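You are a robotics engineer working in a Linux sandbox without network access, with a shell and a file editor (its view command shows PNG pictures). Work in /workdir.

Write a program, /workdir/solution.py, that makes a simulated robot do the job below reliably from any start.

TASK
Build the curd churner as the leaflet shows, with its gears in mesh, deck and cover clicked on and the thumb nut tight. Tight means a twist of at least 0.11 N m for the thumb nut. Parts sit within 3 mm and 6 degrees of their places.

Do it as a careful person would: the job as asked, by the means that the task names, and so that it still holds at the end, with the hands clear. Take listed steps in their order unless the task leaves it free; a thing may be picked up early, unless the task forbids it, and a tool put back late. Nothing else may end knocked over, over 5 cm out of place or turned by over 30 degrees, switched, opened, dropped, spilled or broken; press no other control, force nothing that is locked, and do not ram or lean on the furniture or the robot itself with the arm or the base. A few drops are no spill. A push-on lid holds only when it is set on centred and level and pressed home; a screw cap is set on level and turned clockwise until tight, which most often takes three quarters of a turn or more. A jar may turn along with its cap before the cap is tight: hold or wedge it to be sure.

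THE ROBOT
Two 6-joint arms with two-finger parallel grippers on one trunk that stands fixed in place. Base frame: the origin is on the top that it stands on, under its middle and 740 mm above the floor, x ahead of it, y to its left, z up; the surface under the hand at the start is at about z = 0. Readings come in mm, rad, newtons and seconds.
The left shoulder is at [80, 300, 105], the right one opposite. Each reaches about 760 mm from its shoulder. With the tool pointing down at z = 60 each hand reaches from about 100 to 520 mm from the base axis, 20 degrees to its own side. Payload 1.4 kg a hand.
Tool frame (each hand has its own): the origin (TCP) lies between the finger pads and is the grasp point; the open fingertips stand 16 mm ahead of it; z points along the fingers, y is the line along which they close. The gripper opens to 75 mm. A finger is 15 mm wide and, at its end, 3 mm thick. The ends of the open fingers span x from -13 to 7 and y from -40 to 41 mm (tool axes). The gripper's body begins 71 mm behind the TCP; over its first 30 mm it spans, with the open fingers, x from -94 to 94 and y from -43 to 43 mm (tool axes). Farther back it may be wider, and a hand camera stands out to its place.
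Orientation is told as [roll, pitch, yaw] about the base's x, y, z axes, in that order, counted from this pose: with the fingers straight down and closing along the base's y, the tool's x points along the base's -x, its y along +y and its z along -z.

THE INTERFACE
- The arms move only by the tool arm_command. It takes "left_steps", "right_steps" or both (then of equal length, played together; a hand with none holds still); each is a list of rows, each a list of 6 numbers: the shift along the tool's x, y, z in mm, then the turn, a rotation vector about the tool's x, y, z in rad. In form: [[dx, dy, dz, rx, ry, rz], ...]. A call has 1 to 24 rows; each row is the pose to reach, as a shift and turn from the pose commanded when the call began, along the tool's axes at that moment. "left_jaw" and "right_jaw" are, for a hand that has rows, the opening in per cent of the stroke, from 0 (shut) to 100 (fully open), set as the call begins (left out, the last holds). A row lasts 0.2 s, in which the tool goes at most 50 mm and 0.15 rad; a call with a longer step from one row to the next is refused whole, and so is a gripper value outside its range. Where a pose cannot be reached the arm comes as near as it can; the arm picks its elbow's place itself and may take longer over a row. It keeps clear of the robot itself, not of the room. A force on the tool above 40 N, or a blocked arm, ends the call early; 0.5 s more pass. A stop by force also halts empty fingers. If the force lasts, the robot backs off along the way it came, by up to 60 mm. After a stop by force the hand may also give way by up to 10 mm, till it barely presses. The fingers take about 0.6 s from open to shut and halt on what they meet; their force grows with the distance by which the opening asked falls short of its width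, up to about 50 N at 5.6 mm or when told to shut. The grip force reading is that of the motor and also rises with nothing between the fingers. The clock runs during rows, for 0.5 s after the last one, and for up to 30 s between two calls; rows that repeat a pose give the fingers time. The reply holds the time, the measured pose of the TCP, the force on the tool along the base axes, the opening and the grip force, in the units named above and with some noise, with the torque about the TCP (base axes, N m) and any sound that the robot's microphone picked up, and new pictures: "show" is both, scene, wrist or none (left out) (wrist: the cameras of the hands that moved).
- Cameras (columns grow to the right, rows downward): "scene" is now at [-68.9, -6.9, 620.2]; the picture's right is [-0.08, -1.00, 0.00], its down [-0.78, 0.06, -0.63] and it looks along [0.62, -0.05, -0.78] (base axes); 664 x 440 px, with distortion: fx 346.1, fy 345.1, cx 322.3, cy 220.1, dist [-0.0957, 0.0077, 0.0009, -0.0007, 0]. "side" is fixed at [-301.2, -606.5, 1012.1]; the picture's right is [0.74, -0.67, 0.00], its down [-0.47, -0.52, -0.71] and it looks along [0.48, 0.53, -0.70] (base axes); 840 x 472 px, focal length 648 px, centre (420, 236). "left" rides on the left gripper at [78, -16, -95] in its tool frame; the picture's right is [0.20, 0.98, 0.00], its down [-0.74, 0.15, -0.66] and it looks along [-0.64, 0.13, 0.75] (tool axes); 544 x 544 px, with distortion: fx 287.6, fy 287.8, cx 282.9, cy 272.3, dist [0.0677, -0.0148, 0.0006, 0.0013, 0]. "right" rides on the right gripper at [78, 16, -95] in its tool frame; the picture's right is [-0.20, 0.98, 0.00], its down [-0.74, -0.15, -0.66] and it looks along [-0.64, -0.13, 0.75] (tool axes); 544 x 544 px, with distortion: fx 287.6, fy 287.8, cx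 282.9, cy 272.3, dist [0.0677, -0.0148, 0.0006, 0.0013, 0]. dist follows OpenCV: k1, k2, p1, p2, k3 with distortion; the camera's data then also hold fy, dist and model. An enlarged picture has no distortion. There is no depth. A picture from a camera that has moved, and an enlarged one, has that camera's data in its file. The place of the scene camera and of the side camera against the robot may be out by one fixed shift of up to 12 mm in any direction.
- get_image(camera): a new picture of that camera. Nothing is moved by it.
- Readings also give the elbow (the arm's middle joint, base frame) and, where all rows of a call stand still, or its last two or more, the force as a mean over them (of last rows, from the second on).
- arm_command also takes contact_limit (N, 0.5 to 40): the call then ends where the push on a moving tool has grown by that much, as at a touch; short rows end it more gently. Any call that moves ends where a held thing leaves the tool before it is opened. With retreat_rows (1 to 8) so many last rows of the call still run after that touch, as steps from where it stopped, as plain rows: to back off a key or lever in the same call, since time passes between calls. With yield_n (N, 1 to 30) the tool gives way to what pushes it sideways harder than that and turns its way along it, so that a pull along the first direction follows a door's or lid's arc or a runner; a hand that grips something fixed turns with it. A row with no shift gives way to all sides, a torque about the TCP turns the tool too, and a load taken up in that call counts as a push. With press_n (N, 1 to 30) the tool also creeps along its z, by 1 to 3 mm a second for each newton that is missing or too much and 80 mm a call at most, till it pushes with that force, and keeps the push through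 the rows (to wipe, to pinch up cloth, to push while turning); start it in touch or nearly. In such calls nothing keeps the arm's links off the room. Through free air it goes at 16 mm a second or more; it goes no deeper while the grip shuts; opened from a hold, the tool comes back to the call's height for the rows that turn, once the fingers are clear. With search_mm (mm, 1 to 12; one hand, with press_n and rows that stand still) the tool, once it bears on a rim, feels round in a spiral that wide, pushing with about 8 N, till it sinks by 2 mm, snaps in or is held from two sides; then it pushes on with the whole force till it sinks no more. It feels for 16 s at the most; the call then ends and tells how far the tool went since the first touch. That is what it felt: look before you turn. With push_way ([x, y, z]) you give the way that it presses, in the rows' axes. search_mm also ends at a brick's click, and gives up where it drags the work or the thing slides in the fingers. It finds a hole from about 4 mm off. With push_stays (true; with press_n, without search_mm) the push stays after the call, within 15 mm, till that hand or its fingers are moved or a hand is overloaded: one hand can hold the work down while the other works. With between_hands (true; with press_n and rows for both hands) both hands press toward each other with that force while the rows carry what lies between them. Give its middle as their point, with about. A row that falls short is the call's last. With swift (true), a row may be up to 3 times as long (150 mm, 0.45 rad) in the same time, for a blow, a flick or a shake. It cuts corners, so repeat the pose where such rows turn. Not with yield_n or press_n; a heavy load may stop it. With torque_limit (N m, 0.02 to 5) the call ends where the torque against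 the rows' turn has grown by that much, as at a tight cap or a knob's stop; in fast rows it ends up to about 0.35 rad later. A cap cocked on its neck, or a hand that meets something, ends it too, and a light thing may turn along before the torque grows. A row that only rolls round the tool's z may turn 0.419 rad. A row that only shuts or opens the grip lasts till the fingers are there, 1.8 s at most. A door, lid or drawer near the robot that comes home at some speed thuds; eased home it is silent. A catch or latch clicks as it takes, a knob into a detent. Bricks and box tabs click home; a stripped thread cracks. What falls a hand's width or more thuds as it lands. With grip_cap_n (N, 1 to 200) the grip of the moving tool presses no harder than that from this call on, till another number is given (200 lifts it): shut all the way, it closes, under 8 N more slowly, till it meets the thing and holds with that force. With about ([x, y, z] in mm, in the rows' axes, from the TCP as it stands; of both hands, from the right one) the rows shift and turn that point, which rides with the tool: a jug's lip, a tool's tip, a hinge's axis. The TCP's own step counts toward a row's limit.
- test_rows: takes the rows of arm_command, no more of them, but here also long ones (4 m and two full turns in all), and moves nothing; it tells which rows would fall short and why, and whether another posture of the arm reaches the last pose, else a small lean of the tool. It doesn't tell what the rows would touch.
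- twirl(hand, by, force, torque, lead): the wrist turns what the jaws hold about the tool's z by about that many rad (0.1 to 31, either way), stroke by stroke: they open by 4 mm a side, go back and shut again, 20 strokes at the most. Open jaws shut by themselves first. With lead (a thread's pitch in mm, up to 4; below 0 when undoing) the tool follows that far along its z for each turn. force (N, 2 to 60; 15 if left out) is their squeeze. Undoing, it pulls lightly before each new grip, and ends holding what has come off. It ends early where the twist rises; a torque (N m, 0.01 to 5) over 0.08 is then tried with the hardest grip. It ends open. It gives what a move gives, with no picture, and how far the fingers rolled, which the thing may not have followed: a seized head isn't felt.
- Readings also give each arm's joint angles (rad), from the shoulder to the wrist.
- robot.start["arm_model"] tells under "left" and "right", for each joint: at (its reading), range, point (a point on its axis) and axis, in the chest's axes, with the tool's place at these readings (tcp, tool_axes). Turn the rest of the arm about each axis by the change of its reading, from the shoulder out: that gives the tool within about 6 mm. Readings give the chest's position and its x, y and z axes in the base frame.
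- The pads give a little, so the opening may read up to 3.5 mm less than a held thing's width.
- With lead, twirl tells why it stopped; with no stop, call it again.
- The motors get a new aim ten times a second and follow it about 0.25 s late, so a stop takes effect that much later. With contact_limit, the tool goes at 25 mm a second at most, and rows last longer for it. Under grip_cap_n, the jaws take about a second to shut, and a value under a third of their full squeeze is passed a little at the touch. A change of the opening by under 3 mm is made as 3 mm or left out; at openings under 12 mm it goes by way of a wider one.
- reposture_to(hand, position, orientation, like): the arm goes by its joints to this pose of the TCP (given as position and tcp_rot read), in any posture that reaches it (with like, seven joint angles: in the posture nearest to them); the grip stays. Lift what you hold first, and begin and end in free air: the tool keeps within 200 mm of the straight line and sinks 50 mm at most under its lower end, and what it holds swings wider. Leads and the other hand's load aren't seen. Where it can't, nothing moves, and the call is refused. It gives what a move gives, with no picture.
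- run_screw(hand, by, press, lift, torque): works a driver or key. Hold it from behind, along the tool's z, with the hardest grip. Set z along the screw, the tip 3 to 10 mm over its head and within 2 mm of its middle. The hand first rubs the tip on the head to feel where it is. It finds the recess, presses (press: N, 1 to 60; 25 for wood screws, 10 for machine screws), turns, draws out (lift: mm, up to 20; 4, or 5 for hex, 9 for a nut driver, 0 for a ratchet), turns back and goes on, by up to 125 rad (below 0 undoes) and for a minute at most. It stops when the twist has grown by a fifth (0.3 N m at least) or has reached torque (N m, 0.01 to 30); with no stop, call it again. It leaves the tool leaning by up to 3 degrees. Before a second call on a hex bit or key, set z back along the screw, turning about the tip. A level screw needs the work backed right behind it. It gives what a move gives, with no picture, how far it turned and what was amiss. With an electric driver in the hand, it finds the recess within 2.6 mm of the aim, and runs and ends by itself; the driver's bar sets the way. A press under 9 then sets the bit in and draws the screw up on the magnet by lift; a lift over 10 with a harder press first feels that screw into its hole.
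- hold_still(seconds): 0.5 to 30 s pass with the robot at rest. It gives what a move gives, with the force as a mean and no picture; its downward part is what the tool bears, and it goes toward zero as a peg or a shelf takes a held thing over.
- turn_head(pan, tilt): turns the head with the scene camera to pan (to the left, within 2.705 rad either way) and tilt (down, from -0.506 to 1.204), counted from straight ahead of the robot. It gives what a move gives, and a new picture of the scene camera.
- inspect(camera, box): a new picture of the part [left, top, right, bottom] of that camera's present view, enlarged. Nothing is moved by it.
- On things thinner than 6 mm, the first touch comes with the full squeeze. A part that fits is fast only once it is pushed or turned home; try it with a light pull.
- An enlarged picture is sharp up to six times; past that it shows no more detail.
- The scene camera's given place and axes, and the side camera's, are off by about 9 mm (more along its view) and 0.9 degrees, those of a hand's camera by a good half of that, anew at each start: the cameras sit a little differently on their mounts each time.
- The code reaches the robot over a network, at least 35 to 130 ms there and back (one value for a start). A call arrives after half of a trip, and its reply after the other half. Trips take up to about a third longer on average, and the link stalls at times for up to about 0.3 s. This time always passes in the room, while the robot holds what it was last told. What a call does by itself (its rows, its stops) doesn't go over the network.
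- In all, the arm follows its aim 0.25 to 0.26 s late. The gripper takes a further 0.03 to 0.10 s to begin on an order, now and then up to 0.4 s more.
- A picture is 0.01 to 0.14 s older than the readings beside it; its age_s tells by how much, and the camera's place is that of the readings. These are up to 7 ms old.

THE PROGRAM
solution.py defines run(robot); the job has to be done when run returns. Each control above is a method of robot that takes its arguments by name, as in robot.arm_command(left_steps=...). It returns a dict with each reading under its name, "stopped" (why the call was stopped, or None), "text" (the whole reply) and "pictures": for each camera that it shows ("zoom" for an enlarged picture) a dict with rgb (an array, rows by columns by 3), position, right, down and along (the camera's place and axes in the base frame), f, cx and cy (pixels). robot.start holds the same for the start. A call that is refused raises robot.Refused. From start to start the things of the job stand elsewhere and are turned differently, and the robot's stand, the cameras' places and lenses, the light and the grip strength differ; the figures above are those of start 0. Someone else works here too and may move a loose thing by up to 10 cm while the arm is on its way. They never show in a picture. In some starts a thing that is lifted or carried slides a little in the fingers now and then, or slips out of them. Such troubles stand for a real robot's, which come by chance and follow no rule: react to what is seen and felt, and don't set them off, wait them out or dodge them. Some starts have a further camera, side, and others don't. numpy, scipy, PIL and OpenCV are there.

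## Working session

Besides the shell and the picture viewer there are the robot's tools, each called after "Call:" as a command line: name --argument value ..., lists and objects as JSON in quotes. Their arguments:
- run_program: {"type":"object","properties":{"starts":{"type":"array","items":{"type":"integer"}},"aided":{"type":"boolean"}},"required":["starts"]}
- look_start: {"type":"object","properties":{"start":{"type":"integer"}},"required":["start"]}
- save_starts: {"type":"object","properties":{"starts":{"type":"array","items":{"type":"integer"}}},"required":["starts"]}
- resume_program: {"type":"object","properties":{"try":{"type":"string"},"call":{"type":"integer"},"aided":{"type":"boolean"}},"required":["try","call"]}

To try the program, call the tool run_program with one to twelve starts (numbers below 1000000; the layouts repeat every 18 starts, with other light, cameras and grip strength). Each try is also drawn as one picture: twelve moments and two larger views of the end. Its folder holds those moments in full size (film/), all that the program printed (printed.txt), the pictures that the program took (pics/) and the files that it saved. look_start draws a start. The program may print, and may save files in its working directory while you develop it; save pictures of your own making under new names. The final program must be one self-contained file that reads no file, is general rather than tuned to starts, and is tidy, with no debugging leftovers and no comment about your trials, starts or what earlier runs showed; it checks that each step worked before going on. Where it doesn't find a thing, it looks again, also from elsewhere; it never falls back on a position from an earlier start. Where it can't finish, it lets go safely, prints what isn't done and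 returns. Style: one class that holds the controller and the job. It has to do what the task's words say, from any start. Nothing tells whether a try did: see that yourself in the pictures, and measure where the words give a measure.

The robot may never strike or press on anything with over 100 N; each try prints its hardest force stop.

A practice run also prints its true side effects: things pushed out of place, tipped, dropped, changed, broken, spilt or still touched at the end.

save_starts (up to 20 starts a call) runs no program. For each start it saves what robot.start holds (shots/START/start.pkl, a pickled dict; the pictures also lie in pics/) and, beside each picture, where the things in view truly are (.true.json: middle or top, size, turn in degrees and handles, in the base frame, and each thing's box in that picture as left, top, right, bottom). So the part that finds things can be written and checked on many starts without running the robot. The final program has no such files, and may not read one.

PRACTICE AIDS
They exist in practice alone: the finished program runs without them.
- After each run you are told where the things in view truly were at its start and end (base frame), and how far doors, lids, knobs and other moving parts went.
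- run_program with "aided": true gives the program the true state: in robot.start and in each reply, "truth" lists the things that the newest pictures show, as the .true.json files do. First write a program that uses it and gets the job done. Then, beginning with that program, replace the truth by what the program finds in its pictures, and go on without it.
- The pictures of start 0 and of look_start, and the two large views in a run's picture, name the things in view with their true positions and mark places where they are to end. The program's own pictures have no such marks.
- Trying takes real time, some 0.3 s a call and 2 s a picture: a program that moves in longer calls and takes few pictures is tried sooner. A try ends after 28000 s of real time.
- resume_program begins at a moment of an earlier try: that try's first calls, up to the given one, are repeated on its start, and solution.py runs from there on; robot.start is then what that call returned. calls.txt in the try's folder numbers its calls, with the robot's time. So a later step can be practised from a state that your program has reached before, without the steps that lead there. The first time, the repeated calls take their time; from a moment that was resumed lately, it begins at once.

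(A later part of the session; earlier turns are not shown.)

View /workdir/v/a.png

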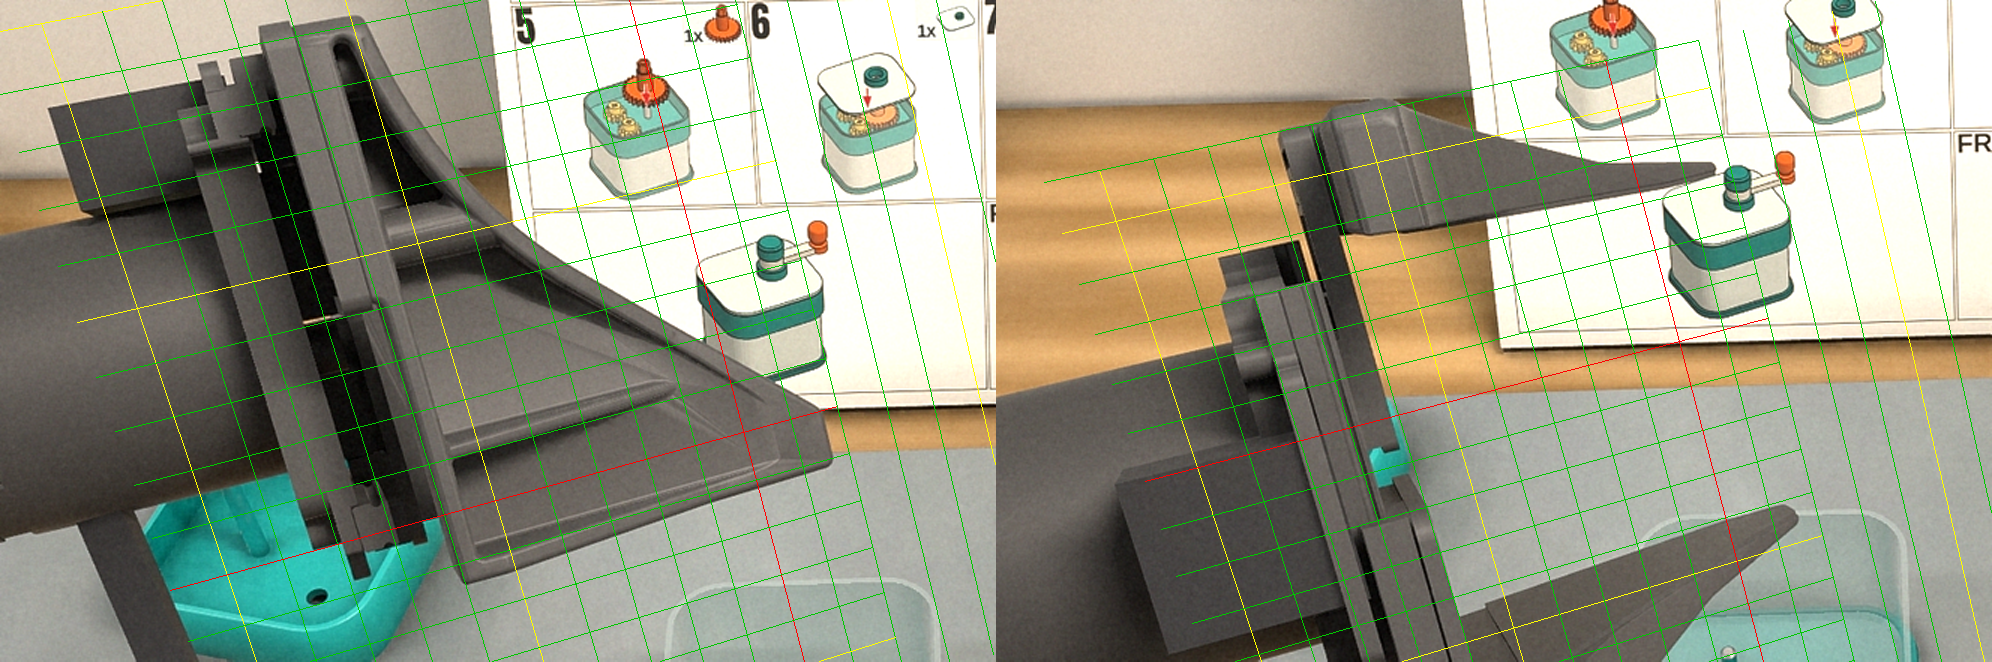

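```bash
cd /workdir; ls -la; cat lib.py
```

```text
total 100
drwxr-xr-x  8 agent agent  4096 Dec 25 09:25 .
drwxr-xr-x 22 root  root   4096 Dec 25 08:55 ..
drwxr-xr-x  2 agent agent  4096 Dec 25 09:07 __pycache__
-rw-r--r--  1 agent agent  1119 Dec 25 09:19 c1.py
-rw-r--r--  1 agent agent   692 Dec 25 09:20 c2.py
-rw-r--r--  1 agent agent  2751 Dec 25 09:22 c3.py
-rw-r--r--  1 agent agent  3673 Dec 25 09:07 dev.py
-rw-r--r--  1 agent agent  1080 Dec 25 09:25 f1.py
-rw-r--r--  1 agent agent   522 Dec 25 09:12 g1.py
-rw-r--r--  1 agent agent  9251 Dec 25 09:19 geo.py
-rw-r--r--  1 agent agent   480 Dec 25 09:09 kt.py
-rw-r--r--  1 agent agent  2110 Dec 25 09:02 lib.py
drwxr-xr-x  2 agent agent  4096 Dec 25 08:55 pics
drwxr-xr-x  7 agent agent  4096 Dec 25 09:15 runs
drwxr-xr-x 20 agent agent  4096 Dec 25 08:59 shots
-rw-r--r--  1 agent agent  2122 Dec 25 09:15 solution.py
drwxr-xr-x  3 agent agent  4096 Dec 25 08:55 start0
-rw-r--r--  1 agent agent   865 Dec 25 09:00 tile.py
drwxr-xr-x  2 agent agent  4096 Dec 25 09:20 v
-rw-r--r--  1 agent agent 12198 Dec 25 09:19 vis.py
import numpy as np, cv2, pickle, json
from scipy.spatial.transform import Rotation as Ro
R0=np.diag([-1.,1.,-1.])
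def rv(v): return cv2.Rodrigues(np.asarray(v,float).reshape(3,1))[0]
def vr(R): return Ro.from_matrix(R).as_rotvec()
def T(R=None,p=(0,0,0)):
    M=np.eye(4)
    if R is not None: M[:3,:3]=R
    M[:3,3]=p
    return M
def inv(M): return T(M[:3,:3].T,-M[:3,:3].T@M[:3,3])
def Rx(a): return rv([a,0,0])
def Ry(a): return rv([0,a,0])
def Rz(a): return rv([0,0,a])
def pose(r,h):
    return T(Ro.from_euler('xyz',r[h+'_tcp_rot']).as_matrix()@R0, r[h+'_position'])
def ap(M,P): return np.asarray(P,float)@M[:3,:3].T+M[:3,3]
J=[0,1,3,4,5,6]
class Arm:
    def __init__(s,start,h):
        m=start['arm_model'][h]; c=np.array(start['chest position'])
        s.at=np.array(m['at'])[J]; s.rng=np.array(m['range'])[J]
        s.pt=np.array(m['point'])[J]+c; s.ax=np.array(m['axis'])[J]; s.ax/=np.linalg.norm(s.ax,axis=1)[:,None]
        U,_,V=np.linalg.svd(np.array(m['tool_axes']).T)
        s.T0=T(U@V,np.array(m['tcp'])+c)
    def fk(s,q,full=False):
        M=np.eye(4); P=[];A=[]
        for i in range(6):
            P.append(ap(M,s.pt[i])); A.append(M[:3,:3]@s.ax[i])
            R=rv(s.ax[i]*(q[i]-s.at[i]))
            M=M@T(R,s.pt[i]-R@s.pt[i])
        M=M@s.T0
        return (M,np.array(P),np.array(A)) if full else M
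    def jac(s,q):
        M,P,A=s.fk(q,True)
        return M,np.vstack([np.cross(A,M[:3,3]-P).T,A.T])
    def ik(s,G,q=None,n=40):
        q=np.array(s.at if q is None else q,float)
        W=np.array([1,1,1,200,200,200.])
        for _ in range(n):
            M,Jc=s.jac(q)
            e=np.r_[G[:3,3]-M[:3,3],vr(G[:3,:3]@M[:3,:3].T)]*W
            if np.abs(e).max()<0.02: break
            Jw=Jc*W[:,None]
            d=np.linalg.solve(Jw.T@Jw+25*np.eye(6),Jw.T@e)
            q=q+d*min(1,0.5/np.abs(d).max())
        return q,np.abs(e).max(),np.minimum(q-s.rng[:,0],s.rng[:,1]-q)
def tool(p,yaw=0,lean=0,side=0):
    """fingers down, turned by yaw about z; lean>0 points the fingers away from the camera side (outward)"""
    return T(Rz(yaw)@Ry(-lean)@Rx(side)@R0,p)
```

```bash
cd /workdir; cat vis.py; cat dev.py
```

```text
import cv2
import numpy as np
from types import SimpleNamespace as Record
from scipy.spatial.transform import Rotation

X, Y, Z = np.eye(3)


def turn(vector):
    return cv2.Rodrigues(np.asarray(vector, float).reshape(3, 1))[0]


def rotvec(matrix):
    return Rotation.from_matrix(matrix[:3, :3]).as_rotvec()


def frame(place=(0, 0, 0), axes=None):
    pose = np.eye(4)
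    pose[:3, 3] = place
    if axes is not None:
        pose[:3, :3] = axes
    return pose


def spin(vector, about=(0, 0, 0)):
    axes = turn(vector)
    return frame(about - axes @ about, axes)


def inverse(pose):
    return frame(-pose[:3, :3].T @ pose[:3, 3], pose[:3, :3].T)


def carry(pose, points):
    return np.asarray(points, float) @ pose[:3, :3].T + pose[:3, 3]


def offset(pose, origin):
    """Shift and turn, along the outer axes, that lead from origin to pose."""
    return np.r_[pose[:3, 3] - origin[:3, 3], rotvec(pose[:3, :3] @ origin[:3, :3].T)]


def nudged(pose, step):
    return frame(pose[:3, 3] + step[:3], turn(step[3:]) @ pose[:3, :3])


def unit(vector):
    return vector / (np.linalg.norm(vector, axis=-1, keepdims=True) + 1e-12)


def ring(radius, z, n=36, at=(0, 0), phase=0.0):
    angle = phase + np.arange(n) * 2 * np.pi / n
    return np.c_[at[0] + radius * np.cos(angle), at[1] + radius * np.sin(angle), np.full(n, z)]


def lathe(profile, **how):
    return [ring(radius, z, **how) for radius, z in profile]


def rounded(half_x, half_y, radius, z, at=(0, 0)):
    angle = (np.arange(4)[:, None] + np.linspace(0, 1, 8)).ravel() * np.pi / 2
    corner = np.repeat([[1, 1], [-1, 1], [-1, -1], [1, -1]], 8, axis=0) * [half_x - radius, half_y - radius]
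    return np.c_[at + corner + radius * np.c_[np.cos(angle), np.sin(angle)], np.full(32, z)]


def teeth(count, flank, z, phase=0.0):
    """Outline of a gear; flank lists (radius, half width) of a tooth from root to tip."""
    radius, half = np.array(flank, float).T
    side = np.arcsin(half / radius)
    angle = (phase + np.arange(count)[:, None] * 2 * np.pi / count + np.r_[-side, side[::-1]]).ravel()
    radius = np.tile(np.r_[radius, radius[::-1]], count)
    return np.c_[radius * np.cos(angle), radius * np.sin(angle), np.full(len(angle), z)]


def mesh(solids, clear=()):
    """Triangles and edges of lofted solids. A solid of one ring is a mark, such as the mouth of a hole."""
    points, faces, opaque = [], [], []
    for index, rings in enumerate(list(solids) + list(clear)):
        first, n = len(points), len(rings[0])
        points += list(np.concatenate(rings)) + [rings[0].mean(0), rings[-1].mean(0)]
        here, ahead = first + np.arange(n), first + (np.arange(n) + 1) % n
        top = n * (len(rings) - 1)
        new = [np.c_[here + top, ahead + top, np.full(n, len(points) - 1)]]
        if top:
            new.append(np.c_[ahead, here, np.full(n, len(points) - 2)])
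        for low in range(0, top, n):
            new += [np.c_[here + low, ahead + low, ahead + low + n], np.c_[here + low, ahead + low + n, here + low + n]]
        faces += new
        opaque += [index < len(solids) and top > 0] * n * len(new)
    points, faces = np.array(points), np.concatenate(faces)
    corners = points[faces]
    normals = unit(np.cross(corners[:, 1] - corners[:, 0], corners[:, 2] - corners[:, 0]))
    beside = {}
    for index, (a, b, c) in enumerate(faces.tolist()):
        for pair in ((a, b), (b, c), (c, a)):
            beside.setdefault((min(pair), max(pair)), []).append(index)
    edges = np.array([pair + (near[0], near[-1]) for pair, near in beside.items()])
    bend = np.where(edges[:, 2] == edges[:, 3], -1, (normals[edges[:, 2]] * normals[edges[:, 3]]).sum(1))
    keep = bend < 0.9999
    return Record(points=points, faces=faces, normals=normals, opaque=np.array(opaque),
                  edges=edges[keep], sharp=bend[keep] < 0.72)


def as_view(picture, rig=None):
    """A picture made ready for measuring: brightness and two colour channels on a log scale."""
    tone = np.log(picture['rgb'].astype(np.float32) + 16)
    tone = tone @ np.float32([[1 / 3, 0.8, 0.4], [1 / 3, -0.8, 0.4], [1 / 3, 0, -0.8]])
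    left, _, right = np.linalg.svd(np.array([picture[name] for name in ('right', 'down', 'along')]).T)
    read = frame(picture['position'], left @ right)
    return Record(rgb=picture['rgb'], tone=tone, f=picture['f'], centre=np.array([picture['cx'], picture['cy']]),
                  size=np.array(tone.shape[1::-1]), read=read, rig=rig or Record(pose=read, guess=read, info=None))


def project(view, points):
    local = carry(inverse(view.rig.pose), points)
    return view.centre + view.f * local[..., :2] / np.maximum(local[..., 2:], 1)


def hidden(eye, points, bodies, slack=0.5):
    """Which points the bodies hide from the eye."""
    rays, covered = (points - eye).astype(np.float32), np.zeros(len(points), bool)
    length = np.linalg.norm(rays, axis=1)
    for body in bodies:
        corner = (carry(body.pose, body.shape.points) - eye).astype(np.float32)
        middle = (corner.min(0) + corner.max(0)) / 2
        near = np.linalg.norm(np.cross(rays, middle), axis=1) / length < np.linalg.norm(corner - middle, axis=1).max()
        a, b, c = corner[body.shape.faces[body.shape.opaque]].transpose(1, 0, 2)
        sides = np.stack([np.cross(b, a), np.cross(c, b), np.cross(a, c)])
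        volume = (sides[0] * c).sum(1)
        sides, volume = sides[:, volume > 1e-3], volume[volume > 1e-3]
        near &= ~covered
        if near.any() and len(volume):
            share = sides @ rays[near].T
            ahead = share.sum(0) * (1 - slack / length[near]) > volume[:, None]
            covered[near] = ((share.min(0) > 0) & ahead).any(0)
    return covered


def outline(view, body, others=(), spacing=5.0):
    """Samples of the edges of a body that a view shows: points and directions in the body's frame."""
    shape = body.shape
    eye = carry(inverse(body.pose), view.rig.pose[:3, 3])
    front = (shape.normals * (eye - shape.points[shape.faces[:, 0]])).sum(1) > 0
    one, two = front[shape.edges[:, 2]], front[shape.edges[:, 3]]
    shown = (one != two) | (shape.sharp & one)
    edges, rim = shape.edges[shown], (one != two)[shown]
    pixels = project(view, carry(body.pose, shape.points))
    length = np.linalg.norm(pixels[edges[:, 1]] - pixels[edges[:, 0]], axis=1).clip(1e-6, 4000)
    total = np.cumsum(length)
    marks = np.arange(spacing / 2, total[-1] if len(total) else 0, spacing)
    which = np.searchsorted(total, marks)
    part = 1 - (total[which] - marks) / length[which]
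    start, way = shape.points[edges[which, 0]], shape.points[edges[which, 1]] - shape.points[edges[which, 0]]
    points = start + part[:, None] * way
    world = carry(body.pose, points)
    pixels = project(view, world)
    keep = ((pixels > 4) & (pixels < view.size - 5)).all(1) & ((world - view.rig.pose[:3, 3]) @ view.rig.pose[:3, 2] > 20)
    keep[keep] = ~hidden(view.rig.pose[:3, 3], world[keep], [body, *(other for other in others if other is not body)])
    return Record(points=points[keep], ways=unit(way[keep]), rim=rim[which][keep],
                  ends=edges[which, :2][keep], part=part[keep])


def edge_pixels(view, pose, samples):
    world = carry(pose, samples.points)
    pixels = project(view, world)
    along = unit(project(view, world + 0.01 * samples.ways @ pose[:3, :3].T) - pixels)
    return pixels, np.c_[-along[:, 1], along[:, 0]]


def edge_offsets(view, pixels, normals, reach):
    """For each sample: how far along its normal the picture has an edge, and how clear that edge is."""
    steps = np.arange(-np.ceil(2 * reach) - 2, np.ceil(2 * reach) + 2.1)
    along = np.c_[normals[:, 1], -normals[:, 0]]
    profile = 0
    for slide in (-2, -1, 0, 1, 2):
        spots = (pixels + slide * along)[:, None] + steps[:, None] * normals[:, None] - 0.5
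        profile = profile + cv2.remap(view.tone, spots.astype(np.float32), None, cv2.INTER_LINEAR,
                                      borderMode=cv2.BORDER_REPLICATE) / 5
    profile = cv2.GaussianBlur(profile, (5, 1), 0.8)
    slope = np.linalg.norm(profile[:, 2:] - profile[:, :-2], axis=2)
    before, middle, after = slope[:, :-2], slope[:, 1:-1], slope[:, 2:]
    clear = middle ** 2 / (middle ** 2 + 0.04 ** 2)
    merit = ((middle >= before) & (middle > after)) * clear * middle ** 0.3 * np.exp(-0.5 * (steps[2:-2] / reach) ** 2)
    rows, best = np.arange(len(pixels)), merit.argmax(1)
    before, middle, after = before[rows, best], middle[rows, best], after[rows, best]
    fine = 0.5 * (before - after) / np.minimum(before - 2 * middle + after, -1e-6)
    return steps[2:-2][best] + fine.clip(-0.5, 0.5), clear[rows, best] * (merit[rows, best] > 0)


def spread(shift, angle):
    """Information matrix for a pose known to so many mm and degrees (one number, or one for each axis)."""
    return np.diag(np.r_[np.ones(3) * shift, np.ones(3) * np.radians(angle)] ** -2.0)


def settle(views, bodies, reaches, blinds=(), spacing=5.0):
    """Fit the poses of the bodies and cameras that have a prior to the edges in the views.

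    Views of one camera share a rig. Returns the information matrix of each fitted pose."""
    rigs = list({id(view.rig): view.rig for view in views}.values())
    loose = [thing for thing in rigs + list(bodies) if thing.info is not None]
    slot = {id(thing): slice(6 * index, 6 * index + 6) for index, thing in enumerate(loose)}
    samples = {}
    for turn_, reach in enumerate(reaches):
        rows = []
        for view in views:
            for body in bodies:
                if turn_ % 3 == 0:
                    samples[id(view), id(body)] = outline(view, body, [*bodies, *blinds], spacing)
                found = samples[id(view), id(body)]
                if len(found.points):
                    rows.append(edge_rows(view, body, found, reach, slot))
        matrix, pull = np.zeros((6 * len(loose),) * 2), np.zeros(6 * len(loose))
        for thing in loose:
            matrix[slot[id(thing)], slot[id(thing)]] = thing.info
            pull[slot[id(thing)]] = -thing.info @ offset(thing.pose, thing.guess)
        step, total = np.zeros(len(pull)), matrix
        if rows:
            slopes, gaps, weights, scales = (np.concatenate(column) for column in zip(*rows))
            for width in (1.2, 0.8, 0.6):
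                weighted = slopes.T * (weights * spacing / 20 / (1 + ((gaps - slopes @ step) / (width * scales)) ** 2) ** 2)
                total = matrix + weighted @ slopes
                step = np.linalg.solve(total, pull + weighted @ gaps)
        for thing in loose:
            thing.pose = nudged(thing.pose, step[slot[id(thing)]])
    doubt = np.linalg.inv(total)
    for thing in loose:
        thing.doubt = doubt[slot[id(thing)], slot[id(thing)]]


def edge_rows(view, body, samples, reach, slot):
    """Least-squares rows, in mm, that draw the samples of a body onto the edges of a view."""
    camera = view.rig.pose
    world = carry(body.pose, samples.points)
    local = carry(inverse(camera), world)
    grain = local[:, 2] / view.f
    pixels, normals = edge_pixels(view, body.pose, samples)
    span = max(1.3, min(reach / np.median(grain), 25))
    gaps, clear = edge_offsets(view, pixels, normals, span)
    push = np.c_[normals, -(normals * local[:, :2]).sum(1) / local[:, 2]] @ camera[:3, :3].T
    slopes = np.zeros((len(gaps), 6 * len(slot)))
    for thing, sign in ((body, 1), (view.rig, -1)):
        if id(thing) in slot:
            slopes[:, slot[id(thing)]] += sign * np.c_[push, np.cross(world - thing.pose[:3, 3], push)]
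    return slopes, gaps * grain, clear / ((0.5 * grain) ** 2 + 0.15 ** 2), span * grain


def agreement(view, body, others=(), spacing=4.0):
    """The share of a body's visible edges that the picture bears out, and how many samples there were."""
    samples = outline(view, body, others, spacing)
    if not len(samples.points):
        return 0.0, 0
    grain = np.linalg.norm(body.pose[:3, 3] - view.rig.pose[:3, 3]) / view.f
    span = max(1.2, 0.3 / grain)
    gaps, clear = edge_offsets(view, *edge_pixels(view, body.pose, samples), 1.5 * span)
    return float(np.mean(clear * np.exp(-0.5 * (gaps / (0.7 * span)) ** 2))), len(gaps)
from lib import *
np.set_printoptions(precision=2,suppress=True,linewidth=170)
class Dev:
    def __init__(s,robot):
        s.rb=robot; s.r=robot.start
        d=robot.start if 'arm_model' in robot.start else pickle.load(open('/workdir/shots/0/start.pkl','rb'))
        s.arm={h:Arm(d,h) for h in('left','right')}
        s.cmd={h:pose(s.r,h) for h in s.arm}
        s.log=[]; s.n=0
    def pose(s,h): return pose(s.r,h)
    def q(s,h): return np.array(s.r[h+'_joint angles'])[J]
    def rows(s,h,G,step=30,ang=0.12,hold=0):
        C=s.cmd[h]; D=inv(C)@G; w=vr(D[:3,:3])
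        n=max(1,int(np.ceil(max(np.linalg.norm(D[:3,3])/step,np.linalg.norm(w)/ang))))
        n=min(n,24-hold)
        return [list(np.r_[D[:3,3],w]*min(1,(i+1)/n)) for i in range(n+hold)]
    def move(s,h,G,jaw=None,step=30,ang=0.12,hold=0,quiet=False,**k):
        if jaw is not None: k[h+'_jaw']=jaw
        s.r=s.rb.arm_command(**{h+'_steps':s.rows(h,G,step,ang,hold)},**k)
        s.cmd[h]=G.copy()
        M=s.pose(h)
        qc=s.arm[h].ik(G,s.q(h))[0]
        if not quiet: print(h[0],'t%.1f'%s.r['t'],'cmd',G[:3,3],'err',M[:3,3]-G[:3,3],np.degrees(vr(M[:3,:3]@G[:3,:3].T)),'dq',(s.q(h)-qc)*1000,'F',s.r[h+'_contact_force'],s.r[h+'_wrist_torque'],'o',s.r[h+'_opening'],s.r['stopped'] or '')
        return s.r
    def zoom(s,cam,box,tag=''):
        r=s.rb.inspect(camera=cam,box=[int(b) for b in box]); s.keep(r['pictures']['zoom'],cam,tag); return r['pictures']['zoom']
    def pic(s,cam,tag=''):
        r=s.rb.get_image(camera=cam); s.keep(r['pictures'][cam],cam,tag); return r['pictures'][cam]
    def keep(s,p,cam,tag):
        s.n+=1
        rd={k:v for k,v in s.r.items() if k not in('pictures',)}
        pickle.dump(dict(p=p,cam=cam,tag=tag,r=rd),open('k%03d_%s_%s.pkl'%(s.n,cam,tag),'wb'))
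    def look(s,cam,c,P,half,tag=''):
        u=proj(c,P); 
        ar=664/440 if cam=='scene' else 840/472 if cam=='side' else 1
        return s.zoom(cam,[u[0]-half*ar,u[1]-half,u[0]+half*ar,u[1]+half],tag)
def proj(c,P):
    d=np.asarray(P,float)-c['position']; x=d@np.array(c['right'])/(d@np.array(c['along'])); y=d@np.array(c['down'])/(d@np.array(c['along']))
    k=c.get('dist',[0]*5); r2=x*x+y*y; g=1+k[0]*r2+k[1]*r2*r2
    xd=x*g+2*k[2]*x*y+k[3]*(r2+2*x*x); yd=y*g+k[2]*(r2+2*y*y)+2*k[3]*x*y
    return np.stack([c['cx']+c['f']*xd,c['cy']+c.get('fy',c['f'])*yd],-1)
def gaze(s,h,P,d,yaw,lean,up=0.45):
    c=np.array([78,-16 if h=='left' else 16,-95.]); sg=1 if h=='left' else -1
    ray=np.array([-0.64,0.13*sg,0.75])-up*np.array([-0.74,0.15*sg,-0.66]); ray/=np.linalg.norm(ray)
    G=tool([0,0,0],yaw,lean); G[:3,3]=np.asarray(P)-ap(G,c+d*ray); return G
def reach(s,h,G):
    q,e,m=s.arm[h].ik(G,s.q(h)); return e<0.1 and m.min()>0.04
def far(s,h,G,z=170,**k):
    C=s.cmd[h].copy()
    if C[2,3]<z-30:
        C[2,3]=z-30; s.move(h,C,quiet=True)
    H=G.copy(); H[2,3]=max(H[2,3],z-30)
    D=inv(C)@H
    if np.linalg.norm(vr(D[:3,:3]))>2.5:
        s.move(h,C@T(rv(vr(D[:3,:3])/2),D[:3,3]/2),quiet=True,step=45,ang=0.14)
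    s.move(h,H,quiet=True,step=45,ang=0.14); s.move(h,G,quiet=True,**k)
def shoot(s,h,P,name,tag,pad=1.25):
    r=s.rb.get_image(camera=h); c=r['pictures'][h]; s.keep(c,h,tag+'full')
    ts=[t for t in r['truth'] if t['name']==name and 'box' in t]
    if not ts: print('no',name,tag); return
    t=min(ts,key=lambda t:np.linalg.norm(np.array(t['centre'])-P)); b=t['box']
    m=max(45,max(b[2]-b[0],b[3]-b[1])/2*pad); u=np.clip([(b[0]+b[2])/2,(b[1]+b[3])/2],m,544-m)
    s.zoom(h,[u[0]-m,u[1]-m,u[0]+m,u[1]+m],tag)
def shoot(s,h,P,half,tag):
    c=s.pic(h,tag+'full'); u=proj(c,P); m=half; u=np.clip(u,m,544-m)
    s.zoom(h,[u[0]-m,u[1]-m,u[0]+m,u[1]+m],tag)
```

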